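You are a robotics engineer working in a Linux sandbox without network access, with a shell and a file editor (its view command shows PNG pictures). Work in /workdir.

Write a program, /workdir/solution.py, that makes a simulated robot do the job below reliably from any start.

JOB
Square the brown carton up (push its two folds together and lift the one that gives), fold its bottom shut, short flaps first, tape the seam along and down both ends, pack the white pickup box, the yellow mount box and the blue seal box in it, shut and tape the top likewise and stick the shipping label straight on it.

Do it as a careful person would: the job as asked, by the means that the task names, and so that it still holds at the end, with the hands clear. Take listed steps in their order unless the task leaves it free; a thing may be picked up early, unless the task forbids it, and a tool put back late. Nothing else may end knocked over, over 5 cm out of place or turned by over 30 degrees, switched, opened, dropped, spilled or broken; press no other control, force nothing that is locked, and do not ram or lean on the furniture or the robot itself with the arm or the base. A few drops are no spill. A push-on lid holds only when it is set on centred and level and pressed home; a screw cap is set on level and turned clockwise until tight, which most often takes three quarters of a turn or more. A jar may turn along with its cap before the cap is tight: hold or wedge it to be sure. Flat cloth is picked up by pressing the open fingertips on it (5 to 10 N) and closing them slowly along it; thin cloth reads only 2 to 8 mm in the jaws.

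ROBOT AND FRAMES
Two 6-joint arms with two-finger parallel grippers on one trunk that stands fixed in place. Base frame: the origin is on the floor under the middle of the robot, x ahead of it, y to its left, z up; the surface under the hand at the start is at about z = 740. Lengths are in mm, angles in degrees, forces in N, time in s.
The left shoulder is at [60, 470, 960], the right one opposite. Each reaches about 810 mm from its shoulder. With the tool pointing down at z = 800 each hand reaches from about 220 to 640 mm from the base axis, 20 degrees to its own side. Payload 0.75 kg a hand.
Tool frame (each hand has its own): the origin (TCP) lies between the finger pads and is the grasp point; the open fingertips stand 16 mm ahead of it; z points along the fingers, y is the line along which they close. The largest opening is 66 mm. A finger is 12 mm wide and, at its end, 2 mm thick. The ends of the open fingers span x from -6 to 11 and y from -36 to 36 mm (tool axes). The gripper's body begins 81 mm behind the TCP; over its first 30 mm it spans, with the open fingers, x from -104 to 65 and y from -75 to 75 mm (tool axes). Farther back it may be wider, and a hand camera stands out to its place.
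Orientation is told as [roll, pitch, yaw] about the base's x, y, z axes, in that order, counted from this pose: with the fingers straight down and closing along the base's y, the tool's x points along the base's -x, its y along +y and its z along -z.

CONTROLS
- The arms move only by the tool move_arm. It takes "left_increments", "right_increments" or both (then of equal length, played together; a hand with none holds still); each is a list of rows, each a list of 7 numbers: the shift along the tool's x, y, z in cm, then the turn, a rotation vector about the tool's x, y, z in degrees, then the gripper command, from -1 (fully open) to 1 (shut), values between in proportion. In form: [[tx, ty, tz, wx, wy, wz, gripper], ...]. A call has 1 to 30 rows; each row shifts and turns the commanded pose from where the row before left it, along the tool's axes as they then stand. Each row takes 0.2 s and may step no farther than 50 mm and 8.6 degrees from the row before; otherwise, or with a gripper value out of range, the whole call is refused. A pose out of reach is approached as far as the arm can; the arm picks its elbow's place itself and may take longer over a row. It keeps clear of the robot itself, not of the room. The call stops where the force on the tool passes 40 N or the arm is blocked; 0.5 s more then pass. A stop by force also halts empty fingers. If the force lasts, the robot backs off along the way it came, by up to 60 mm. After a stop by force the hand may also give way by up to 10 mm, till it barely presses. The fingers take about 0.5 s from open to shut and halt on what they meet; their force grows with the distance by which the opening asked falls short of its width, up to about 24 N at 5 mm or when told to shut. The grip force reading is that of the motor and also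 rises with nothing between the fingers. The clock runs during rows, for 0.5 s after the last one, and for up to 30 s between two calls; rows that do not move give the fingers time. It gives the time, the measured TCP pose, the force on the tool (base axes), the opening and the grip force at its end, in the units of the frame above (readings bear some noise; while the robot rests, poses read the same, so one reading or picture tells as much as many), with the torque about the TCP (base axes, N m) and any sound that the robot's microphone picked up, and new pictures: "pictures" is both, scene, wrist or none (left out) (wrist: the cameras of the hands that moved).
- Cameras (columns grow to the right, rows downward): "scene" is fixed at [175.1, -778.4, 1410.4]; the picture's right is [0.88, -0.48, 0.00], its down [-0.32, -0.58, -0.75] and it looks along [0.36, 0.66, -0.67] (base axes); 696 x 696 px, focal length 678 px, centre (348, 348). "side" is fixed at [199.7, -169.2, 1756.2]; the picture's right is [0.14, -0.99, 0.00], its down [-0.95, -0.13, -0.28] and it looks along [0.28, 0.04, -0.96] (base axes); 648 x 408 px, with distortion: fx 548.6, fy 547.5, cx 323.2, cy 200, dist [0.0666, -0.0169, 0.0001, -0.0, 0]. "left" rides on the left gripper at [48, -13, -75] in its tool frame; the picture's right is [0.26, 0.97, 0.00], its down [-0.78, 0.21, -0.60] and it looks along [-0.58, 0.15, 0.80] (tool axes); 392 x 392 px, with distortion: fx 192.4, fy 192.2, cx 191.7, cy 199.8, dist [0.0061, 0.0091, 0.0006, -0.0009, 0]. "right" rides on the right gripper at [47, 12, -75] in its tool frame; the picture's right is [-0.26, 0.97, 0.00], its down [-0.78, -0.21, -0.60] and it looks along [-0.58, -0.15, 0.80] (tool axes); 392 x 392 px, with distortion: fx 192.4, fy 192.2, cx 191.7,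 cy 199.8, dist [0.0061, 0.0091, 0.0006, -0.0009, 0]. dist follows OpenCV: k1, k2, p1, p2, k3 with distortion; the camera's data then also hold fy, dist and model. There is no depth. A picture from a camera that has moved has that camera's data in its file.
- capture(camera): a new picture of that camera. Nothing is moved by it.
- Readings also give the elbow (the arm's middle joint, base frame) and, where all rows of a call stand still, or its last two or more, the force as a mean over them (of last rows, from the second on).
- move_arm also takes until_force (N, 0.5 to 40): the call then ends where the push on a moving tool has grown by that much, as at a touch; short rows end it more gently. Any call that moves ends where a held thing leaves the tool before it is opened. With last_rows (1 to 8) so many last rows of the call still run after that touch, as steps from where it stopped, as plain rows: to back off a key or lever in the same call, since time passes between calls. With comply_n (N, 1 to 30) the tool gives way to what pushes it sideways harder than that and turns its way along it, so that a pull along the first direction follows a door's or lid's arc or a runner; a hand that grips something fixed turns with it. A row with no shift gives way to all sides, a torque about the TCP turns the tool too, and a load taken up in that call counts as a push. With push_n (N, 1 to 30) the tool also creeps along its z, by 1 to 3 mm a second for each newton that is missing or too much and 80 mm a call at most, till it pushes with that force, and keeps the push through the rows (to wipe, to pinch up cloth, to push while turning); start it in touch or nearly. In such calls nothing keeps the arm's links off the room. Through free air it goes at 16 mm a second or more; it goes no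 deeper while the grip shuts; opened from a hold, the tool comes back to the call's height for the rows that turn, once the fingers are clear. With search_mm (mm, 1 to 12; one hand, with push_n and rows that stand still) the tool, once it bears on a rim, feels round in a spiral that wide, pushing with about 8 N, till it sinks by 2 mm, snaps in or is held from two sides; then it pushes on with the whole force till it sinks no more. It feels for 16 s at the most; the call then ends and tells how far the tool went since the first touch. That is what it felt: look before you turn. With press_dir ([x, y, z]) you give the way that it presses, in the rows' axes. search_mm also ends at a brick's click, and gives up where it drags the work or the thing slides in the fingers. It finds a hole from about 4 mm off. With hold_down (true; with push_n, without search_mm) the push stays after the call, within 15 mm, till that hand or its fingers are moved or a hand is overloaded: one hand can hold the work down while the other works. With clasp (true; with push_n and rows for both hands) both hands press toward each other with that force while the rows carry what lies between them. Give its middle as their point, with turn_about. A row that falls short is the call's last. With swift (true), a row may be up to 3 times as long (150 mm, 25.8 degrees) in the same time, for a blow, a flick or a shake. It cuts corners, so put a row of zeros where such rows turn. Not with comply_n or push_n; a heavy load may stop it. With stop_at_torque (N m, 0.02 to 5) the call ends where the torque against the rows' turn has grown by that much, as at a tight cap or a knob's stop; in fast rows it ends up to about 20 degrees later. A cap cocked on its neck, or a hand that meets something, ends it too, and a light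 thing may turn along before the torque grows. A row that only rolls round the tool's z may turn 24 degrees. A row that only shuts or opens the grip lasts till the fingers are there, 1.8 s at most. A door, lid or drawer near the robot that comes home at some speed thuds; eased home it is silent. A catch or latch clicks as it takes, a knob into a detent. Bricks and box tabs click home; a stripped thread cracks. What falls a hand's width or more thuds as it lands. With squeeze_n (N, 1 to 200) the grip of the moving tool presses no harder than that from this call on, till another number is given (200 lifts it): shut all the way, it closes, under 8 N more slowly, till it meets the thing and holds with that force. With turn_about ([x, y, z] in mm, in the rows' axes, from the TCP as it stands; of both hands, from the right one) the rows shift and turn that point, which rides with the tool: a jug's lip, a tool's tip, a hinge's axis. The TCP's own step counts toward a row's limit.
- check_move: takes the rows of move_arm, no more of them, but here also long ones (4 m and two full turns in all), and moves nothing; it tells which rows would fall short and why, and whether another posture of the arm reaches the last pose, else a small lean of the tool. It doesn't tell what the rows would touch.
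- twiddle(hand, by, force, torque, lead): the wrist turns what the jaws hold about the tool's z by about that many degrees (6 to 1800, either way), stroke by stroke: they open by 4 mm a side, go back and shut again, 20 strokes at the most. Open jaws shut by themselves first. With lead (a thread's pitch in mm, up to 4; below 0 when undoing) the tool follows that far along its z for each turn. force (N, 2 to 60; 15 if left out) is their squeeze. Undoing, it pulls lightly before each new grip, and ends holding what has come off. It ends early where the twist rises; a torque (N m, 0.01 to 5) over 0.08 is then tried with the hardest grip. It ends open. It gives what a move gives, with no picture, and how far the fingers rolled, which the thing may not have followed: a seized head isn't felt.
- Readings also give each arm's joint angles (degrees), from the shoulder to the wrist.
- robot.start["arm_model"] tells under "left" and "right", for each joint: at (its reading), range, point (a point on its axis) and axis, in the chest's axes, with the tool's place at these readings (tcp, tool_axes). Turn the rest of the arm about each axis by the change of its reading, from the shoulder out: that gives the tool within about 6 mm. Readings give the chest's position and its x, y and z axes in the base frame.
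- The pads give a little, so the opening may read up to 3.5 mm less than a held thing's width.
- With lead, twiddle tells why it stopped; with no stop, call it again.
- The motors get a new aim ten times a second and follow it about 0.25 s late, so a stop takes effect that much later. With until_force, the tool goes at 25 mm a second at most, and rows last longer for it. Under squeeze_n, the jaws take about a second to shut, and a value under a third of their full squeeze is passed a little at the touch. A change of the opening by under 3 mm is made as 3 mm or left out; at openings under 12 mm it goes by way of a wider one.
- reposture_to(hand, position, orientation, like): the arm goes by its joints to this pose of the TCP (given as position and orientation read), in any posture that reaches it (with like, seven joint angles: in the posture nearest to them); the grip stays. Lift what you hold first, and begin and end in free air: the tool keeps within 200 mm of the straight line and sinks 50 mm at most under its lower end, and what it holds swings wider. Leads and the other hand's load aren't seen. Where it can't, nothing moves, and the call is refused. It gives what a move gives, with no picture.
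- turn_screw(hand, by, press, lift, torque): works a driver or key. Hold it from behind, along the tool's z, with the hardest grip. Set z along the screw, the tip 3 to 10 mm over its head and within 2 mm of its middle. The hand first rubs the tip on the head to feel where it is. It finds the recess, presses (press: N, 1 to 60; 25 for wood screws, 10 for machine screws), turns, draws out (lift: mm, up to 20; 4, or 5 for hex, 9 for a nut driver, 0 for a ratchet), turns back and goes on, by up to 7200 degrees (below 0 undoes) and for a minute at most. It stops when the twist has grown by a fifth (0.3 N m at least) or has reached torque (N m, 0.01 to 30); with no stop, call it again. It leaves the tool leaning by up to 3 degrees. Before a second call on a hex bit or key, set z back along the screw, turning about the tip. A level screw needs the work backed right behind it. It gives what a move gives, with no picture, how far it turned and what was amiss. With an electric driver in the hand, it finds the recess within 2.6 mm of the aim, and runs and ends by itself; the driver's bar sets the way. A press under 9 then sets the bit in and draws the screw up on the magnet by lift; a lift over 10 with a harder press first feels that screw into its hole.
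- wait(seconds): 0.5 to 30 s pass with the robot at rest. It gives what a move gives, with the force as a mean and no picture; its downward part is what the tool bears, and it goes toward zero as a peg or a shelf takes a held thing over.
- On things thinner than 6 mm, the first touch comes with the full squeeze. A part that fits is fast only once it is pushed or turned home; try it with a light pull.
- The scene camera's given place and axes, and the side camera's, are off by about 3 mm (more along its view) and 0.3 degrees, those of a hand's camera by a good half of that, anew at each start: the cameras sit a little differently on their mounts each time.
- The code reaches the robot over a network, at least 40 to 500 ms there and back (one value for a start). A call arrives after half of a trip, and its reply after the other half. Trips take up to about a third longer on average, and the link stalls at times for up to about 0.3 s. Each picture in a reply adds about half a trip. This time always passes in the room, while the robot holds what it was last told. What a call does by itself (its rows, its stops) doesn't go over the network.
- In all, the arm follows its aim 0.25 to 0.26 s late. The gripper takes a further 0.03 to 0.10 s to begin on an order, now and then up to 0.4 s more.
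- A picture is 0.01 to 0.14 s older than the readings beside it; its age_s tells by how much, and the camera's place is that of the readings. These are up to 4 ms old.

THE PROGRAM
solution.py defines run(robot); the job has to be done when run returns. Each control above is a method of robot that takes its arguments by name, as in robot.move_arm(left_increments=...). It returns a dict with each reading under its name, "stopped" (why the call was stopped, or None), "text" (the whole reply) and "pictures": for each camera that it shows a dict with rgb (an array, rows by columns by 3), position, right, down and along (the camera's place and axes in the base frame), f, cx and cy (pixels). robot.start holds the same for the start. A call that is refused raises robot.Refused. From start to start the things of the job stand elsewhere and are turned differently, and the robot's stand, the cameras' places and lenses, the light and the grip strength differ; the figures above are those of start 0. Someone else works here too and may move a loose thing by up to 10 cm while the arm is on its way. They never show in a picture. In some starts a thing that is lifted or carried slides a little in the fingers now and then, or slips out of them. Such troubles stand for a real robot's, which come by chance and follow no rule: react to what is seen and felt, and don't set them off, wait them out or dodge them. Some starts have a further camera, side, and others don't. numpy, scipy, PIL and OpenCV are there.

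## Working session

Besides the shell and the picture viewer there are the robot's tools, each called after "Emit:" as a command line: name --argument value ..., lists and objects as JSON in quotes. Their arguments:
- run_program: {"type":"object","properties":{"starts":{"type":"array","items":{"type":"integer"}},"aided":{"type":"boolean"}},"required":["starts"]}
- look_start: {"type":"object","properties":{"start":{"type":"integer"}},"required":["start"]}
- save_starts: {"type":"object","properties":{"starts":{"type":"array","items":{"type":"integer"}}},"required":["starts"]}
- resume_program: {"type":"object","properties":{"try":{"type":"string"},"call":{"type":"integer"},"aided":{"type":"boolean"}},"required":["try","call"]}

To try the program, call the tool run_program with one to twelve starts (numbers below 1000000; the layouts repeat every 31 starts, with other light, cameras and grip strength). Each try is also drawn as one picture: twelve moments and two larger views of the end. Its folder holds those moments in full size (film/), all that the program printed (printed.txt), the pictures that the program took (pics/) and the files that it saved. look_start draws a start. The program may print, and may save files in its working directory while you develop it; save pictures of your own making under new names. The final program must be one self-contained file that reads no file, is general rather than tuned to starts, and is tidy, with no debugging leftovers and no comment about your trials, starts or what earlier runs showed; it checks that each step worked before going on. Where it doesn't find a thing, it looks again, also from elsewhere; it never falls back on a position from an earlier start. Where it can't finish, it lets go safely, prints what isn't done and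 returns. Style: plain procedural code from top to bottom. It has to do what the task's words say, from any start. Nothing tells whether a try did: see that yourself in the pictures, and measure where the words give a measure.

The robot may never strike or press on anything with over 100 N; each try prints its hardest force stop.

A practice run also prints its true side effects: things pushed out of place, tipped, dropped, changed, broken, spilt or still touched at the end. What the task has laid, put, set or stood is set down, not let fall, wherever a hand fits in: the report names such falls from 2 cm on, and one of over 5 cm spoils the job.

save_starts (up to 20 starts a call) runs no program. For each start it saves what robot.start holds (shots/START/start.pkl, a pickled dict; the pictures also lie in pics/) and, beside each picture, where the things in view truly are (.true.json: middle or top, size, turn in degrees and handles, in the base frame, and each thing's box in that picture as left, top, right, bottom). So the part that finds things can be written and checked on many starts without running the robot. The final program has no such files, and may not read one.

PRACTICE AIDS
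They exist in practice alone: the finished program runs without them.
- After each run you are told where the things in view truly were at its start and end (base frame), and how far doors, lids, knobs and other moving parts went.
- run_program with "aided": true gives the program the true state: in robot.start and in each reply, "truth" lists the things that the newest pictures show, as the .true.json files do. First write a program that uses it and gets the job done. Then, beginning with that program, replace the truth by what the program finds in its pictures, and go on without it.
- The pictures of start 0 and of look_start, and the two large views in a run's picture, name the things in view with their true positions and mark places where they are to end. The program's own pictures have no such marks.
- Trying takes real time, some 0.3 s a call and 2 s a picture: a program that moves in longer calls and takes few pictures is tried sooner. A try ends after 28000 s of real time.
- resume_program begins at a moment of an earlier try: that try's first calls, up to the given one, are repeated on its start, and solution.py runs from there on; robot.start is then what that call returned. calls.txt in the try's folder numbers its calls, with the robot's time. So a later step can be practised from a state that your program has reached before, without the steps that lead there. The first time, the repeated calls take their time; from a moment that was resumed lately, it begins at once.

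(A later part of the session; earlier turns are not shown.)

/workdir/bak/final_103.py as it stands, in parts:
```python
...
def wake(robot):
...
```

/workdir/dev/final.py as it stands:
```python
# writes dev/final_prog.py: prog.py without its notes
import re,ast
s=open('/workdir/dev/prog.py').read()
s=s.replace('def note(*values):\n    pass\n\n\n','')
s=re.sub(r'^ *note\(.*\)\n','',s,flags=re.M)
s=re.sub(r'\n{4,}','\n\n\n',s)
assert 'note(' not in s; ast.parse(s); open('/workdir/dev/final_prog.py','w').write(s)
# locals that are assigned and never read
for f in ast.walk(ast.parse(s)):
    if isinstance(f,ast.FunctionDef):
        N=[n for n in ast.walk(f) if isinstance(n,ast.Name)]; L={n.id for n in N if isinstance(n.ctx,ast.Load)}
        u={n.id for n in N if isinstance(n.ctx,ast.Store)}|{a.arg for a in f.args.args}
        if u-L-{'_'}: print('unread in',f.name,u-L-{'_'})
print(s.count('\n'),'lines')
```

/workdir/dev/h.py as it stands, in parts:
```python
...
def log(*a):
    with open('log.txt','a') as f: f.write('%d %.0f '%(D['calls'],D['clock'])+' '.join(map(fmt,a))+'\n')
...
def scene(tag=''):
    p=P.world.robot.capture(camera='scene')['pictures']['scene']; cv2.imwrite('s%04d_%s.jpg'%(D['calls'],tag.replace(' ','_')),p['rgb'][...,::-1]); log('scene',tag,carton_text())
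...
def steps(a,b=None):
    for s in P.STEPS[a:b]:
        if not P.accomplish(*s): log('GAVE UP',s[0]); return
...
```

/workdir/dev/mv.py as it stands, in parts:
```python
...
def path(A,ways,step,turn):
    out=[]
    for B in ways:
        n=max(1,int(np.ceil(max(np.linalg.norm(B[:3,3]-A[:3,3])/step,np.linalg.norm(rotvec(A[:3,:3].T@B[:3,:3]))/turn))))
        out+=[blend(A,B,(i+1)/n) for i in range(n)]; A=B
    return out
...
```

```bash
cd /workdir/dev; sed -n 1085,1206p prog.py; sed -n 1303,1400p prog.py
```

```text
def find_table(views):
    """Notes the outline of the table's top, and the leaflet that stands on it."""
    evidence, points = from_above(views, tabletop, TABLE, ((100, -800), (880, 800)), 5)
    top = cv2.morphologyEx((evidence > 0.5).astype(np.uint8), cv2.MORPH_OPEN, np.ones((5, 5), np.uint8))
    _, parts, sizes, _ = cv2.connectedComponentsWithStats(top)
    top = np.isin(parts, 1 + np.flatnonzero(sizes[1:, cv2.CC_STAT_AREA] > 1500))
    world.table = cv2.convexHull(points[top][:, :2].astype(np.float32))
    covered = np.zeros(top.shape)
    cv2.fillConvexPoly(covered, cv2.convexHull(np.argwhere(top)[:, ::-1].astype(np.int32)), 1)
    place, merit = best_place(blot(covered * (1 - evidence), points), points, leaflet_stencil, 250, range(-40, 41, 2))
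    note(LEAFLET, place, merit)
    if merit > 0.6:
        things[LEAFLET] = SimpleNamespace(frame=on_table(*place), solids=SHAPES[LEAFLET])


def inside_table(point):
    return cv2.pointPolygonTest(world.table, (float(point[0]), float(point[1])), True)


def find_things():
    things.clear()
    for side, arm in arms.items():
        arm.offset, arm.mount, mounting[side] = np.zeros(6), arm.lens, np.eye(4)
    things["unseen"] = SimpleNamespace(frame=np.eye(4), solids=UNSEEN)
    views = survey()
    if spot_flat_carton(views) is None:
        views += second_survey()
    place = spot_flat_carton(views)
    if place is None:
        raise Trouble("the flat carton is not in sight")
    for side in (RIGHT, LEFT):
        views += calibration_views(side, np.array([*place[:2], TABLE]))
    place, support = calibrate(views, place)
    note("calibrated", place, support)
    if support < 0.85:
        raise Trouble("the views of the flat carton do not agree")
    views = [develop(view) for view in views]
    del things["unseen"]
    things[CARTON] = SimpleNamespace(upright=False, skew=FLAT, flaps={}, others=[])
    set_carton(slot_first(views, place))
    for name in LOOKS:
        things[name] = SimpleNamespace(frame=None, solids=SHAPES[name])
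    for name in (FEEDER, GUN):
        things[name].frame = locate(name, views, least_support=0.3)
    find_table(views)
    for name in BOXES:
        things[name].frame = locate(name, views, least_support=0.15)
    for name in LOOKS:
        if things[name].frame is None:
            search(name)
    for name in BOXES:
        side = side_of(things[name].frame[:2, 3])
        rest(OTHER[side])
        inspect(name, side)


def search(name):
    views = []
    for look in (second_survey, survey):
        views += look()
        frame = locate(name, views, least_support=0.15 if name in BOXES else 0.3)
        if frame is not None:
            things[name].frame = frame
            return
    raise Trouble(f"the {name} is not in sight")


def inspect(name, side):
    """Looks at a thing from just above, or from elsewhere if glare hides it, and follows it up if it has been moved."""
    thing, ways = things[name], ((5, 0, 0), (30, 0, 60), (28, 80, 40), (28, -80, 40), (-15, 0, 80))
    distance = 190 if name == GUN else 120
    for attempt, (tilt, turn, back) in enumerate(2 * ways):
        if attempt == len(ways):
            search(name)
        for _ in range(3):
            middle, frame = apply(thing.frame, LOOKS[name][1] * Z), None
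            with suppress(OutOfSight):
                view = look_at(side, middle, tilt, bearing(middle - SHOULDER[side]) + turn, distance + back)
                frame = locate(name, [view], (middle[:2] - 290, middle[:2] + 290))
            if frame is None:
                break
            thing.frame = frame
            if norm(frame[:2, 3] - middle[:2]) < 25:
                return
    raise Trouble(f"the {name} is not clearly seen")


def note(*values):
    pass



# ---------------------------------------------------------------- picking up and putting down

GRIP_DEPTH = 21
GUN_HANDLE, GUN_GRIP = 22, np.array([-48.0, -20, 24])


def gun_hold(droop=40):
    """The gun's frame in the tool's; it is gripped at a slant, and can pivot between the pads."""
    return pose(orientation=ry(-droop) @ np.diag([1.0, -1, -1])) @ pose(-GUN_GRIP)


def holds_for(name):
    """The ways to hold a thing, each as its frame in the tool's frame."""
    if name == GUN:
        return [gun_hold()]
    length, width, height = BOXES[name]
    hold = pose((TIP[0] + (length - width) / 8, 0, TIP[2] - GRIP_DEPTH + height), DOWN)
    return [hold @ pose(orientation=rz(turn)) for turn in range(0, 360, 90 if length == width else 180)]


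def grasp_room(name, side, frame, hold):
    tool = frame @ inverse(hold)
    return room_for([{side: tool}, {side: shifted(tool, 45 * Z)}], [name, "table"])


def over(side, tool, height):
    return eased(side, shifted(tool, height * Z))


def carry(name, side, use, later=lambda hold: 999):
    """Takes a thing up, unless it is in the hand, and uses it; where it slips out, takes it up again."""
    for tries_left in (2, 1, 0):
        try:
            if arms[side].held is None:
                pick(name, side, later)
            return use()
        except Dropped as why:
            if not tries_left:
                raise
            say(f"Taking it up again: {why}.")
            withdraw([side], 50 * Z)


def let_go(side, opening=OPEN):
    arm = arms[side]
    things[arm.held].frame = on_table(*place_of(tool_now(side) @ arm.hold))
    arm.held = arm.load = None
    jaws([side], opening)


def put(side, frame):
    """Sets the held thing down on the table."""
    arm = arms[side]
    tool = frame @ inverse(arm.hold)
    travel(side, over(side, tool, 100))
    go({side: shifted(tool, (60 if arm.held == GUN else 20) * Z)}, step=15)
    move({side: tool}, step=8)
    if tool_now(side)[2, 3] > tool[2, 3] + 3:
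        lower(side, shifted(tool, -2 * Z))
    let_go(side)
    move({side: shifted(tool, 35 * Z)}, {side: over(side, tool, 80)}, step=15)


def free_place(name, zones):
    """The nearest place for a thing that is on the table, out of the zones, and where a hand can get at it."""
    thing, side, solids = things[name], mover_of(name), obstacles([name, "table"])
    zones = zones if name == GUN else zones + handle_zones()
    x, y, yaw = place_of(thing.frame)
    outline_of_thing, choice = wire(thing.solids, 25), []
    turns = range(-45, 46, 15) if name == GUN else (0, 45, 90, 135)
    for spot in product(range(270, 660, 20), range(-640, 641, 20), yaw + np.array(turns)):
        if 230 < norm(spot[:2] - SHOULDER[side][:2]) < 530 and inside_table(spot) > 45:
            choice.append((norm(np.subtract(spot, (x, y, yaw))), spot))
    for room, (_, spot) in product((28, 12), sorted(choice)):
        frame = on_table(*spot)
        points = apply(frame, outline_of_thing)
        if (gap(points, solids) > room and gap(points, zones) > room - 10
                and min(map(inside_table, footprint(frame, thing.solids))) > 10
                and max(grasp_room(name, side, frame, hold) for hold in holds_for(name)) > room / 2):
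            return frame
    return None


def mover_of(name):
    return LEFT if name == GUN else side_of(things[name].frame[:2, 3] + (0, 100))


def in_the_way(zones):
    return [name for name in (GUN, *BOXES) if gap_of(name, zones) < 0]


def gap_of(name, zones):
    return gap(apply(things[name].frame, wire(things[name].solids, 15)), zones)


def move_away(name, side, zones):
    frame = free_place(name, zones)
    if frame is None:
        raise Trouble(f"there is no free place for the {name}")
    carry(name, side, lambda: put(side, frame), lambda hold: grasp_room(name, side, frame, hold))


def clear(zones):
    """Moves the boxes and the gun that are in the zones out of them."""
    for name in in_the_way(zones):
        rest(OTHER[mover_of(name)])
        move_away(name, mover_of(name), zones)


# ---------------------------------------------------------------- erecting the carton

ACROSS = -90.0  # the carton's yaw when its long walls face the robot


def carton_views():
    carton, views = things[CARTON], []
    middle = carton.frame[:3, 3]
    for side in sorted(SIDES, key=lambda side: -np.abs(joints_aimed(side) - REST).max()):
        tilt = 15 if carton.skew < 15 else 45
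        views.append(look_at(side, middle, tilt, bearing(middle - SHOULDER[side]), 290, -10))
        rest(side)
    return views


def overlap(views, state):
    """The share of the carton's picture in that state, and of the brown round it, that is both; glare is left out."""
    both = either = 0
```

```bash
cd /workdir/dev; cat p/8_pack.py | sed -n 1,150p
```

```text
# ---------------------------------------------------------------- turning the carton over and packing it

# Each box's place in the seam's frame.
SLOTS = {"white box": (-44, 29), "yellow box": (-50, -29), "blue box": (55, 0)}


def tip_over():
    """Rolls the carton between both hands onto its side, with its open flaps towards the robot."""
    carton = things[CARTON]
    turn_to(ACROSS)
    start = carton.frame @ pose(orientation=rx(90) @ rz(180))
    lifted = pose((world.spot[0] + 10, start[1, 3], TABLE + 185), rz(90))
    end = pose((world.spot[0] + 45, start[1, 3], TABLE + SHORT / 2 + CARD), rz(90) @ rx(90))

    def hands(frame, out=0, push=0):
        """Open fingertips on both end walls."""
        frame = frame @ pose((0, 35, -8), rx(18))
        stage = {side: frame @ aimed(-way * (END + out) * X, way * X, way * Y) for side, way in SIGN.items()}
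        return {side: pushing(side, stage[side], way * push * frame[:3, 0]) for side, way in SIGN.items()}

    lying = {"upright": False, "skew": 180 - carton.skew, "flaps": {(wall, FAR_END): 90.0 for wall in HINGE}}
    foresee({**lying, "place": np.array([*end[:2, 3], ACROSS])})
    jaws(SIDES, 46)
    bring(raised(hands(start, 35), 90))
    go(hands(start, 30), hands(start, 10), step=15)
    move(hands(start), hands(start, push=11), step=4.5)
    move(hands(lifted, push=11), step=10)
    move(*(hands(lifted @ pose(orientation=rx(angle)), push=11) for angle in range(6, 91, 6)), step=15, turn=8)
    move(hands(shifted(end, 25 * Z), push=11), step=15)
    move(hands(end, push=11), step=6)
    move(hands(end), hands(end, 25), step=6)
    move(raised(hands(end, 40), 110))
    vars(carton).update(lying)
    set_carton((*end[:2, 3], ACROSS))
    measure_carton()
    if carton.upright:
        raise Trouble("the carton did not go over")


def spread_long_flaps():
    """Bends the long flaps outwards, to make room for the hand."""
    seam = seam_frame()

    def inside(angle, off=0, push=0):
        stage = {}
        for side in SIDES:
            way = SIGN[side]
            point, inward = on_long_flap(way, 0, -angle, 58, -7.5 - off)
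            tool = seam @ aimed(point, (way * sin(37), way * 0.1, -cos(37)), -way * Y)
            stage[side] = pushing(side, tool, -push * seam[:3, :3] @ inward)
        return stage

    foresee_flaps({FRONT: -16.0, BACK: -16.0})
    jaws(SIDES, 0)
    bring(raised(inside(0, 18), 60))
    go(inside(0, 18), step=15)
    move(inside(0), *(inside(angle, push=min(7, angle / 2)) for angle in range(8, 41, 8)), step=7)
    move(inside(20), inside(0, 12), step=10)
    move(raised(inside(0, 12), 70))
    bend({FRONT: -16.0, BACK: -16.0})
    measure_carton()


def pack(name):
    """Stands a box in its slot; the hand leans towards the carton's middle."""
    thing, (x, y) = things[name], SLOTS[name]
    side = side_of(thing.frame[:2, 3])
    rest(OTHER[side])
    pick(name, side)
    arm, seam = arms[side], seam_frame()
    orientation = axes((np.sign(x) * sin(8) * (name != "white box"), np.sign(y) * sin(15), -1), -np.sign(x) * Y)
    box = pose(orientation=orientation) @ arm.hold
    low, high = corners(placed(box, thing.solids))[0].min(0), corners(placed(box, thing.solids))[0].max(0)
    floor = -2 * HINGE["front"] + CARD
    tool = seam @ pose((x - (low[0] + high[0]) / 2, y - (low[1] + high[1]) / 2, floor - low[2]), orientation)
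    travel(side, over(side, tool, 200))
    go({side: over(side, tool, 95)}, step=20)
    go({side: shifted(tool, 35 * Z)}, step=10)
    move({side: shifted(tool, 5 * Z)}, step=8)
    note("packed", apply(inverse(tool), tool_now(side)[:3, 3]))
    if not near({side: tool}, 45):
        raise Trouble(f"the {name} does not go into the carton")
    let_go(side, arm.opening + 10)
    move({side: shifted(tool, 30 * Z)}, step=8)
    move({side: over(side, tool, 95)}, {side: over(side, tool, 200)}, step=20)


def lies_inside(name):
    """Whether a look from above shows the box in the carton: each box is bluer than the card by its own amount."""
    least, most = {"white box": (0.25, 0.8), "yellow box": (-9, -0.45), "blue box": (0.8, 9)}[name]
    floor = seam_frame() @ pose(-2 * HINGE["front"] * Z)
    rest(RIGHT)
    view = look_at(LEFT, floor[:3, 3], 0, 0, 260, 8)
    spots = apply(floor, list(product(range(-105, 106, 5), range(-70, 71, 5), [35])))
    pixels = project(view, camera_of(view), spots)[0]
    pixels = pixels[sample(view.hidden, pixels, 0, 1) == 0]
    hue = sample(np.log((view.colour[..., 2] + 5) / (view.colour[..., 0] + 5)), pixels)
    hue -= np.median(hue)
    note("inside", name, 25 * ((least < hue) & (hue < most)).sum())
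    return ((least < hue) & (hue < most)).sum() > 35


def pack_boxes():
    for name in SLOTS:
        if name not in world.packed:
            if world.packing == name and lies_inside(name):
                world.flaws.append(f"the {name} may have fallen into the carton")
            else:
                turn_to(ACROSS)
                if max(things[CARTON].flaps.get(flap, 0) for flap in (FRONT, BACK)) > -4 and not world.packed:
                    spread_long_flaps()
                    turn_to(ACROSS)
                world.packing = name
                pack(name)
            things[name].frame = None
            world.packed.append(name)
    measure_carton()


# ---------------------------------------------------------------- the label

def label_place():
    """The frame of the label on the carton: on the nearer long flap, as the leaflet draws it."""
    return seam_frame() @ pose((0, 32, CARD))


def label_pinch(frame, x, z, tilt, aside):
    """The right hand's pads at x and z of a label's frame, pointing along it, but tilted down and turned aside."""
    return {RIGHT: frame @ aimed(np.array([x, 0, z]), (cos(tilt), 0, -sin(tilt)), Z, PAD) @ turned(ry(aside), PAD)}


def dab(x, z, press=0):
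    return {LEFT: pushing(LEFT, label_place() @ leaning(np.array([x, 0, z]), 20, 225, -45), -press * Z)}


def peel_label():
    """Takes the label by the end that stands out of its feeder, and pulls it off."""
    turn_to(ACROSS)
    rest(LEFT)
    inspect(FEEDER, RIGHT)
    feeder = things[FEEDER].frame @ pose(75 * Z)

    def merit(tilt, aside):
        stages = [label_pinch(feeder, -72, z, tilt, aside) for z in (12, 90)]
        stages += [label_pinch(label_place(), -49, z, 35, aside) for z in (25, 90)]
        return min(room_for(stages), 14) - tilt / 10 - abs(aside) / 10

    def holding(x, z):
```

```bash
cd /workdir/dev; pkill -f fuzz.py; nproc; python3 t_drag.py 200 | tail -3
cat > ../solution.py <<'E'
import sys; sys.path.insert(0,'/workdir/dev')
from h import *
_d=P.drag
def drag(*a): log('stroke',a[0],a[1],a[2],a[4]); _d(*a)
P.drag=drag
@guard
def run(robot):
    P.wake(robot); steps(0,3); scene('end')
E
```

```text
2
Counter({'ok': 200}) Counter({1: 77, 2: 74, 3: 27, 4: 15, 5: 5, 6: 2}) Counter({(2, 0): 259, (1, 0): 113, (2, -40): 28, (1, 90): 3})
```

Emit:
run_program --starts '[16,264,233,114,120]' --aided true

```text
start 16: the program ran to its end; ended at 945 s after 455 calls; force stops 0; side effects: none; picture: runs/107_start16/film.png
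truly, at the start (base frame, mm): white pickup box middle [391.0, -503.0, 757.0], turned -72.0 degrees; brown carton inside top [441.0, -83.0, 818.0], turned -78.0 degrees; yellow mount box middle [398.0, 240.0, 760.0], turned -95.0 degrees; blue seal box middle [364.0, 99.0, 755.0], turned -164.0 degrees; shipping label middle [599.0, -444.0, 815.0], turned -75.0 degrees; brown carton left bottom flap middle [394.0, -57.0, 748.0], turned to 0.0 degrees (shut 90.0, open 0.0); brown carton front bottom flap middle [398.0, -92.0, 742.0], turned to 0.0 degrees (shut 90.0, open 0.0); brown carton left wall middle [477.0, -39.0, 748.0], turned to 2.0 degrees (shut 90.0, open 0.0); brown carton back bottom flap middle [430.0, -239.0, 751.0], turned to 0.0 degrees (shut 90.0, open 0.0); brown carton left top flap middle [560.0, -21.0, 748.0], turned to 0.0 degrees (shut 90.0, open 0.0); brown carton front top flap middle [571.0, -54.0, 742.0], turned to 0.0 degrees (shut 90.0, open 0.0); red tape gun middle [556.0, 228.0, 769.0], turned -85.0 degrees; brown carton back wall middle [517.0, -220.0, 751.0], turned to 178.0 degrees (shut 90.0, open 0.0); brown carton back top flap middle [603.0, -201.0, 751.0], turned to 0.0 degrees (shut 90.0, open 0.0); label feeder middle [624.0, -437.0, 777.0], turned -75.0 degrees
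truly, at the end (base frame, mm): brown carton middle [416.0, -33.0, 742.0], turned -88.0 degrees; white pickup box middle [391.0, -503.0, 757.0], turned -72.0 degrees; brown carton inside top [372.0, -34.0, 818.0], turned -88.0 degrees; yellow mount box middle [391.0, 337.0, 760.0], turned -95.0 degrees; blue seal box middle [352.0, 440.0, 755.0], turned -164.0 degrees; shipping label middle [599.0, -444.0, 815.0], turned -75.0 degrees
truly, parts that move: brown carton left bottom flap turns from 90 (shut) to 0 (open) degrees: 0 at the start, 0 to 0 on the way, 0 at the end; brown carton front bottom flap turns from 90 (shut) to 0 (open) degrees: 0 at the start, 0 to 0.1 on the way, 0.1 at the end; brown carton left wall turns from 90 (shut) to 0 (open) degrees: 2 at the start, 2 to 135 on the way, 80.6 at the end; brown carton back bottom flap turns from 90 (shut) to 0 (open) degrees: 0 at the start, 0 to 0.1 on the way, 0.1 at the end; brown carton left top flap turns from 90 (shut) to 0 (open) degrees: 0 at the start, 0 to 0 on the way, 0 at the end; brown carton front top flap turns from 90 (shut) to 0 (open) degrees: 0 at the start, 0 to 0.1 on the way, 0.1 at the end; brown carton back wall turns from 90 (shut) to 0 (open) degrees: 178 at the start, 45 to 178 on the way, 99.4 at the end; brown carton back top flap turns from 90 (shut) to 0 (open) degrees: 0 at the start, 0 to 0 on the way, 0 at the end

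start 264: the program ran to its end; ended at 596 s after 319 calls; force stops 0; side effects: none; picture: runs/107_start264/film.png
truly, at the start (base frame, mm): brown carton middle [485.0, -73.0, 742.0], turned -78.0 degrees; white pickup box middle [391.0, -503.0, 757.0], turned -72.0 degrees; brown carton inside top [441.0, -83.0, 818.0], turned -78.0 degrees; yellow mount box middle [398.0, 241.0, 760.0], turned -95.0 degrees; blue seal box middle [364.0, 99.0, 755.0], turned -164.0 degrees; shipping label middle [599.0, -443.0, 815.0], turned -75.0 degrees; brown carton left bottom flap middle [394.0, -57.0, 748.0], turned to 0.0 degrees (shut 90.0, open 0.0); brown carton left wall middle [477.0, -39.0, 748.0], turned to 2.0 degrees (shut 90.0, open 0.0); brown carton front bottom flap middle [398.0, -92.0, 742.0], turned to 0.0 degrees (shut 90.0, open 0.0); brown carton back bottom flap middle [430.0, -238.0, 751.0], turned to 0.0 degrees (shut 90.0, open 0.0); label feeder middle [624.0, -437.0, 777.0], turned -75.0 degrees; brown carton left top flap middle [560.0, -21.0, 748.0], turned to 0.0 degrees (shut 90.0, open 0.0); brown carton back wall middle [517.0, -220.0, 751.0], turned to 178.0 degrees (shut 90.0, open 0.0); brown carton front top flap middle [571.0, -54.0, 742.0], turned to 0.0 degrees (shut 90.0, open 0.0); red tape gun middle [556.0, 228.0, 769.0], turned -85.0 degrees; brown carton back top flap middle [603.0, -201.0, 751.0], turned to 0.0 degrees (shut 90.0, open 0.0)
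truly, at the end (base frame, mm): brown carton middle [442.0, -24.0, 742.0], turned -91.0 degrees; white pickup box middle [391.0, -503.0, 757.0], turned -72.0 degrees; brown carton inside top [397.0, -24.0, 818.0], turned -91.0 degrees; yellow mount box middle [371.0, 355.0, 760.0], turned -95.0 degrees; blue seal box middle [572.0, 436.0, 755.0], turned -118.0 degrees; shipping label middle [599.0, -443.0, 815.0], turned -75.0 degrees
truly, parts that move: brown carton left bottom flap turns from 90 (shut) to 0 (open) degrees: 0 at the start, 0 to 0 on the way, 0 at the end; brown carton left wall turns from 90 (shut) to 0 (open) degrees: 2 at the start, 2 to 135 on the way, 79.7 at the end; brown carton front bottom flap turns from 90 (shut) to 0 (open) degrees: 0 at the start, 0 to 0.2 on the way, 0.2 at the end; brown carton back bottom flap turns from 90 (shut) to 0 (open) degrees: 0 at the start, 0 to 0 on the way, 0 at the end; brown carton left top flap turns from 90 (shut) to 0 (open) degrees: 0 at the start, 0 to 0 on the way, 0 at the end; brown carton back wall turns from 90 (shut) to 0 (open) degrees: 178 at the start, 45 to 178 on the way, 100.3 at the end; brown carton front top flap turns from 90 (shut) to 0 (open) degrees: 0 at the start, 0 to 0 on the way, 0 at the end; brown carton back top flap turns from 90 (shut) to 0 (open) degrees: 0 at the start, 0 to 0 on the way, 0 at the end

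start 233: the program ran to its end; ended at 833 s after 394 calls; force stops 0; side effects: none; picture: runs/107_start233/film.png
truly, at the start (base frame, mm): brown carton middle [485.0, -73.0, 742.0], turned -78.0 degrees; white pickup box middle [391.0, -503.0, 757.0], turned -72.0 degrees; brown carton inside top [441.0, -83.0, 818.0], turned -78.0 degrees; yellow mount box middle [398.0, 240.0, 760.0], turned -95.0 degrees; blue seal box middle [364.0, 99.0, 755.0], turned -164.0 degrees; shipping label middle [599.0, -444.0, 815.0], turned -75.0 degrees; brown carton back bottom flap middle [430.0, -239.0, 751.0], turned to 0.0 degrees (shut 90.0, open 0.0); brown carton right bottom flap middle [441.0, -272.0, 744.0], turned to -0.0 degrees (shut 90.0, open 0.0); brown carton back wall middle [517.0, -220.0, 751.0], turned to 178.0 degrees (shut 90.0, open 0.0); brown carton right wall middle [524.0, -254.0, 744.0], turned to 2.0 degrees (shut 90.0, open 0.0); brown carton left bottom flap middle [394.0, -57.0, 748.0], turned to 0.0 degrees (shut 90.0, open 0.0); brown carton left wall middle [477.0, -39.0, 748.0], turned to 2.0 degrees (shut 90.0, open 0.0); brown carton front bottom flap middle [398.0, -92.0, 742.0], turned to 0.0 degrees (shut 90.0, open 0.0); brown carton back top flap middle [603.0, -201.0, 751.0], turned to 0.0 degrees (shut 90.0, open 0.0); label feeder middle [624.0, -437.0, 777.0], turned -75.0 degrees; brown carton left top flap middle [560.0, -21.0, 748.0], turned to 0.0 degrees (shut 90.0, open 0.0)
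truly, at the end (base frame, mm): brown carton middle [413.0, -29.0, 742.0], turned -86.0 degrees; white pickup box middle [391.0, -503.0, 757.0], turned -72.0 degrees; brown carton inside top [369.0, -33.0, 818.0], turned -86.0 degrees; yellow mount box middle [391.0, 337.0, 760.0], turned -95.0 degrees; blue seal box middle [352.0, 441.0, 755.0], turned -164.0 degrees; shipping label middle [599.0, -444.0, 815.0], turned -75.0 degrees
truly, parts that move: brown carton back bottom flap turns from 90 (shut) to 0 (open) degrees: 0 at the start, 0 to 0.2 on the way, 0.2 at the end; brown carton right bottom flap turns from 90 (shut) to 0 (open) degrees: -0 at the start, -0 to -0 on the way, -0 at the end; brown carton back wall turns from 90 (shut) to 0 (open) degrees: 178 at the start, 45 to 178 on the way, 99.5 at the end; brown carton right wall turns from 90 (shut) to 0 (open) degrees: 2 at the start, 2 to 135 on the way, 80.5 at the end; brown carton left bottom flap turns from 90 (shut) to 0 (open) degrees: 0 at the start, 0 to 0 on the way, 0 at the end; brown carton left wall turns from 90 (shut) to 0 (open) degrees: 2 at the start, 2 to 135 on the way, 80.5 at the end; brown carton front bottom flap turns from 90 (shut) to 0 (open) degrees: 0 at the start, 0 to 0 on the way, 0 at the end; brown carton back top flap turns from 90 (shut) to 0 (open) degrees: 0 at the start, 0 to 0 on the way, 0 at the end

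start 114: the program ran to its end; ended at 604 s after 332 calls; force stops 0; side effects: none; picture: runs/107_start114/film.png
truly, at the start (base frame, mm): brown carton middle [449.0, -217.0, 742.0], turned -179.0 degrees; white pickup box middle [295.0, -518.0, 757.0], turned -58.0 degrees; brown carton inside top [448.0, -173.0, 818.0], turned -179.0 degrees; yellow mount box middle [284.0, 25.0, 760.0], turned 2.0 degrees; blue seal box middle [277.0, 211.0, 755.0], turned 98.0 degrees; shipping label middle [390.0, -450.0, 815.0], turned -90.0 degrees; brown carton back bottom flap middle [297.0, -132.0, 751.0], turned to 0.0 degrees (shut 90.0, open 0.0); label feeder middle [416.0, -450.0, 777.0], turned -90.0 degrees; brown carton back top flap middle [301.0, -310.0, 751.0], turned to 0.0 degrees (shut 90.0, open 0.0); brown carton back wall middle [299.0, -221.0, 751.0], turned to 178.0 degrees (shut 90.0, open 0.0); brown carton front bottom flap middle [447.0, -129.0, 742.0], turned to 0.0 degrees (shut 90.0, open 0.0); brown carton front top flap middle [451.0, -306.0, 742.0], turned to 0.0 degrees (shut 90.0, open 0.0); brown carton left bottom flap middle [482.0, -132.0, 748.0], turned to 0.0 degrees (shut 90.0, open 0.0); brown carton left top flap middle [486.0, -302.0, 748.0], turned to 0.0 degrees (shut 90.0, open 0.0); red tape gun middle [424.0, 231.0, 769.0], turned -80.0 degrees; brown carton left wall middle [484.0, -217.0, 748.0], turned to 2.0 degrees (shut 90.0, open 0.0)
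truly, at the end (base frame, mm): brown carton middle [398.0, -31.0, 742.0], turned -91.0 degrees; white pickup box middle [295.0, -518.0, 757.0], turned -58.0 degrees; brown carton inside top [353.0, -30.0, 818.0], turned -91.0 degrees; yellow mount box middle [261.0, 321.0, 760.0], turned 2.0 degrees; blue seal box middle [277.0, 211.0, 755.0], turned 98.0 degrees; shipping label middle [390.0, -450.0, 815.0], turned -90.0 degrees; label feeder middle [416.0, -450.0, 777.0], turned -90.0 degrees
truly, parts that move: brown carton back bottom flap turns from 90 (shut) to 0 (open) degrees: 0 at the start, 0 to 0.5 on the way, 0.5 at the end; brown carton back top flap turns from 90 (shut) to 0 (open) degrees: 0 at the start, 0 to 0.5 on the way, 0.5 at the end; brown carton back wall turns from 90 (shut) to 0 (open) degrees: 178 at the start, 45 to 178 on the way, 100.8 at the end; brown carton front bottom flap turns from 90 (shut) to 0 (open) degrees: 0 at the start, 0 to 0 on the way, 0 at the end; brown carton front top flap turns from 90 (shut) to 0 (open) degrees: 0 at the start, 0 to 0.1 on the way, 0.1 at the end; brown carton left bottom flap turns from 90 (shut) to 0 (open) degrees: 0 at the start, 0 to 0.4 on the way, 0.4 at the end; brown carton left top flap turns from 90 (shut) to 0 (open) degrees: 0 at the start, 0 to 0 on the way, 0 at the end; brown carton left wall turns from 90 (shut) to 0 (open) degrees: 2 at the start, 2 to 135 on the way, 79.2 at the end

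start 120: the program ran to its end; ended at 523 s after 273 calls; force stops 0; side effects: none; picture: runs/107_start120/film.png
truly, at the start (base frame, mm): brown carton middle [389.0, -92.0, 742.0], turned -98.0 degrees; white pickup box middle [347.0, -466.0, 757.0], turned 74.0 degrees; brown carton inside top [344.0, -86.0, 818.0], turned -98.0 degrees; yellow mount box middle [317.0, 345.0, 760.0], turned -43.0 degrees; blue seal box middle [335.0, 95.0, 755.0], turned -144.0 degrees; shipping label middle [555.0, -363.0, 815.0], turned -101.0 degrees; brown carton back top flap middle [455.0, -254.0, 751.0], turned to 0.0 degrees (shut 90.0, open 0.0); brown carton back wall middle [367.0, -241.0, 751.0], turned to 178.0 degrees (shut 90.0, open 0.0); brown carton left bottom flap middle [310.0, -45.0, 748.0], turned to 0.0 degrees (shut 90.0, open 0.0); label feeder middle [581.0, -368.0, 777.0], turned -101.0 degrees; brown carton left wall middle [394.0, -58.0, 748.0], turned to 2.0 degrees (shut 90.0, open 0.0); brown carton back bottom flap middle [279.0, -228.0, 751.0], turned to 0.0 degrees (shut 90.0, open 0.0); brown carton front bottom flap middle [301.0, -80.0, 742.0], turned to 0.0 degrees (shut 90.0, open 0.0); brown carton left top flap middle [478.0, -70.0, 748.0], turned to 0.0 degrees (shut 90.0, open 0.0); brown carton front top flap middle [477.0, -105.0, 742.0], turned to 0.0 degrees (shut 90.0, open 0.0); red tape gun middle [504.0, 320.0, 769.0], turned -65.0 degrees
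truly, at the end (base frame, mm): brown carton middle [426.0, -39.0, 742.0], turned -96.0 degrees; white pickup box middle [347.0, -466.0, 757.0], turned 74.0 degrees; brown carton inside top [381.0, -35.0, 818.0], turned -96.0 degrees; yellow mount box middle [317.0, 345.0, 760.0], turned -43.0 degrees; blue seal box middle [348.0, 439.0, 755.0], turned -99.0 degrees; shipping label middle [555.0, -363.0, 815.0], turned -101.0 degrees
truly, parts that move: brown carton back top flap turns from 90 (shut) to 0 (open) degrees: 0 at the start, 0 to 0 on the way, 0 at the end; brown carton back wall turns from 90 (shut) to 0 (open) degrees: 178 at the start, 45 to 178 on the way, 100.3 at the end; brown carton left bottom flap turns from 90 (shut) to 0 (open) degrees: 0 at the start, 0 to 0.2 on the way, 0.2 at the end; brown carton left wall turns from 90 (shut) to 0 (open) degrees: 2 at the start, 2 to 135 on the way, 79.7 at the end; brown carton back bottom flap turns from 90 (shut) to 0 (open) degrees: 0 at the start, 0 to 0 on the way, 0 at the end; brown carton front bottom flap turns from 90 (shut) to 0 (open) degrees: 0 at the start, 0 to 0.1 on the way, 0.1 at the end; brown carton left top flap turns from 90 (shut) to 0 (open) degrees: 0 at the start, 0 to 0 on the way, 0 at the end; brown carton front top flap turns from 90 (shut) to 0 (open) degrees: 0 at the start, 0 to 1.1 on the way, 1.1 at the end
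```

```bash
cd /workdir/dev; cp ../bak/final_103.py ../solution.py; W=120 ./l 107 'SAY|ERROR|GAVE|STOP|stroke|>> push_folds'; grep -n "^def make_room" -B22 -A42 prog.py
```

```text
== 107_start114
147 271 stroke [385 -219 -179] [415 -30 -179] [right] 0
176 310 stroke [411 -40 -191] [415 -30 -156] [left right] 0
205 360 stroke [415 -31 -156] [415 -30 -121] [left right] 0
234 411 stroke [412 -33 -124] [415 -30 -89] [left right] 0
264 463 >> push_folds_together
== 107_start120
152 284 stroke [375 -164 -99] [415 -75 -99] [right] 0
176 324 stroke [412 -74 -110] [415 -75 -90] [left right] 0
203 374 >> push_folds_together
== 107_start16
112 238 STOP stopped in row 7 (left hand): the held thing left the tool; the commanded pose is now the measured o
112 238 SAY Taking it up again: the tape gun slipped out of the left hand. [('pick', 1291), ('move', 387), ('check_grips
154 314 STOP stopped in row 7 (left hand): the held thing left the tool; the commanded pose is now the measured o
154 314 SAY Taking it up again: the yellow box slipped out of the left hand. [('pick', 1291), ('move', 387), ('check_gri
209 415 stroke [503 -142 -77] [415 -105 -77] [right] 0
234 458 stroke [429 -107 -77] [415 -105 -77] [right] 0
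256 496 stroke [422 -107 -77] [415 -105 -83] [left right] 0
283 555 stroke [418 -104 -78] [415 -105 -87] [left right] 0
309 611 stroke [419 -107 -81] [415 -105 -88] [left right] 0
335 667 stroke [418 -106 -82] [415 -105 -89] [left right] 0
361 724 stroke [418 -107 -85] [415 -105 -94] [left right] 0
388 782 >> push_folds_together
== 107_start233
173 357 stroke [503 -141 -77] [415 -105 -77] [right] 0
198 400 stroke [427 -106 -76] [415 -105 -76] [right] 0
219 437 stroke [420 -105 -76] [415 -105 -83] [left right] 0
246 495 stroke [419 -105 -78] [415 -105 -87] [left right] 0
272 552 stroke [418 -106 -82] [415 -105 -88] [left right] 0
298 609 stroke [418 -105 -83] [415 -105 -89] [left right] 0
325 667 >> push_folds_together
== 107_start264
171 310 stroke [502 -142 -77] [436 -105 -77] [right] 0
195 348 stroke [441 -104 -76] [436 -105 -90] [left right] -40
223 400 stroke [437 -99 -84] [436 -105 -96] [left right] -40
250 450 >> push_folds_together
2291-    place = label_on_top()
2292-    if place is None:
2293-        world.label = "on its feeder"
2294-        raise Trouble("the label is not on the carton")
2295-    if abs(wrap(place[2], 180)) > 8:
2296-        world.flaws.append("the label is not straight")
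2297-
2298-
2299-# ---------------------------------------------------------------- the job
2300-
2301-def work_zones():
2302-    """The room that the carton and the hands need while it stands."""
2303-    return placed(on_table(*world.spot, 0), [*disc((0, 0), 160, 0, 300, 4), cuboid((-90, -260, 30), (110, 260, 300))])
2304-
2305-
2306-def squaring_zones(start, place):
2307-    """The room that the flat carton needs on its way, and the hands at its folds."""
2308-    flat = [cuboid((-195, -136, 0), (195, 136, 300))]
2309-    return ([zone for step in np.linspace(start, place, 6) for zone in placed(on_table(*step), flat)]
2310-            + placed(on_table(*place), [cuboid((-330, -75, 0), (330, 95, 300))]))
2311-
2312-
2313:def make_room():
2314-    """Chooses where to work, and moves what is in the way there."""
2315-    start = place_of(things[CARTON].frame)
2316-    start[2] = ACROSS + wrap(start[2] - ACROSS)
2317-    edge = 400 - inside_table((400, 0))
2318-    x = max(edge + 85, 388)
2319-    world.spot = np.array([x, SHOULDER[LEFT][1] - np.sqrt(565 ** 2 - (x - SHOULDER[LEFT][0]) ** 2)])
2320-    movable, choice, least = [GUN, *BOXES], [], max(edge + 100, 405)
2321-    for x, y, world.dodge in product(least + np.array([0, 10, 25]), range(-105, 31, 15), (0, 25)):
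2322-        place = np.array([x, y, ACROSS])
2323-        fold, but = left_fold(place, FLAT), [CARTON, "table", *movable]
2324-        if gap(apply(on_table(*place), wire(FLAT_SHAPE, 40)), obstacles(but)) > 8:
2325-            room = room_for([{RIGHT: at_right_fold(fold, LONG + SHORT + 15, 0)}], but)
2326-            zones = squaring_zones(start, place) + work_zones()
2327-            cost = 20 * max(0, 22 - room) + 50 * len(in_the_way(zones)) + norm(place - start) / 4 + abs(x - 415)
2328-            choice.append((cost + 1.5 * max(y + 95, 0) + 2 * world.dodge, place, world.dodge, zones))
2329-    for _, world.flat_place, world.dodge, zones in sorted(choice, key=lambda entry: entry[0]):
2330-        if all(free_place(name, zones) is not None for name in in_the_way(zones)):
2331-            note("plan", round(edge), world.spot, start, world.flat_place, world.dodge)
2332-            return clear(zones)
2333-    raise Trouble("the table has no room for the work")
2334-
2335-
2336-def turn_over():
2337-    if is_shut(OPEN_END):
2338-        tip_over()
2339-    stand_up()
2340-
2341-
2342-def put_gun_back():
2343-    gun, home = things[GUN], world.home_of_gun
2344-    if apart(gun.frame, home, 20, 12) > 1:
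2345-        for shift in (0, 60, 120, 180, 240):
2346-            spot = world.spot - (0, shift)
2347-            frame = carton_frame((*spot, ACROSS), True, things[CARTON].solids) if shift else things[CARTON].frame
2348-            if gap(apply(home, wire(gun.solids, 15)), placed(frame, things[CARTON].solids)) > 20:
2349-                break
2350-        if shift:
2351-            turn_to(ACROSS, spot)
2352-        rest(RIGHT)
2353-        carry(GUN, LEFT, lambda: put(LEFT, home))
2354-
2355-
```

```bash
cd /workdir/dev; timeout 570 ./dall 2>&1 | tail -25 | cut -c1-160
```

```text
ok: 0 1 4 5 7 8 9 10 11 12 15 16 20 21 22 23 24 25 26 28 30
```

```bash
cd /workdir/dev; python3 final.py; cp final_prog.py ../bak/final_108.py; cp final_prog.py ../solution.py; diff ../bak/final_103.py ../solution.py; python3 -c "import ast;ast.parse(open('/workdir/solution.py').read())"; wc -l ../solution.py
```

```text
2382 lines
1449,1451c1449,1451
< def pressing_flat(place, sides, lead):
<     """Open fingertips on the flat carton; the hands stand side by side when it has turned by `lead` more."""
<     frame, spacing = on_table(*place) @ pose(orientation=rz(lead)), 98 * (len(sides) - 1)
---
> def pressing_flat(place, sides, lead, aside):
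>     """Open fingertips on the flat carton, off its middle by `aside`; they are side by side after `lead` more turn."""
>     frame, spacing = on_table(*place) @ pose(aside * X, rz(lead)), 98 * (len(sides) - 1)
1456c1456
< def drag(start, end, sides, lead):
---
> def drag(start, end, sides, lead, aside):
1458c1458
<     stage = pressing_flat(start, sides, lead)
---
>     stage = pressing_flat(start, sides, lead, aside)
1465c1465
<         stage = pressing_flat(start + (end - start) * share, sides, lead)
---
>         stage = pressing_flat(start + (end - start) * share, sides, lead, aside)
1476c1476,1479
<     """The stroke that takes the flat carton nearest to its goal, of those that have room."""
---
>     """The stroke that takes the flat carton nearest to its goal, of those that have room.
> 
>     Only both hands together can turn it, so it is turned as soon as they reach it, or else brought nearer to them.
>     """
1482,1483c1485,1488
<             choice.append((norm((goal - end) * (1, 1, 4)) + 20 * (len(sides) == 1), end, sides))
<     for _, end, sides in sorted(choice, key=lambda entry: entry[0]):
---
>             askew = abs(turn) > 5 and not turning
>             choice.append((norm((goal - end) * (1, 1, 4)) + 20 * (len(sides) == 1) + 100 * askew, end, sides))
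>     strokes = list(product((0, -1, 1), sorted(choice, key=lambda entry: entry[0])))
>     for off_centre, (_, end, sides) in strokes + [(0, (0, start + (-20, 50, 0), [RIGHT]))]:
1485c1490,1491
<         stages = [pressing_flat(place, sides, lead) for place in places]
---
>         aside = off_centre * (40 if len(sides) == 2 else 90)
>         stages = [pressing_flat(place, sides, lead, aside) for place in places]
1489c1495
<             return end, sides, lead
---
>             return end, sides, lead, aside
1493a1500,1501
>     """Each stroke aims beyond the goal by as much as the turn of the one before fell short."""
>     turned_to = None
1500c1508,1511
<         drag(start, *next_drag(start, world.flat_place))
---
>         beyond = 0 if turned_to is None else np.clip(turned_to - start[2], -7, 7)
>         end, sides, lead, aside = next_drag(start, world.flat_place + (0, 0, beyond))
>         drag(start, end, sides, lead, aside)
>         turned_to = end[2] if len(sides) == 2 else None
2382 ../solution.py
```

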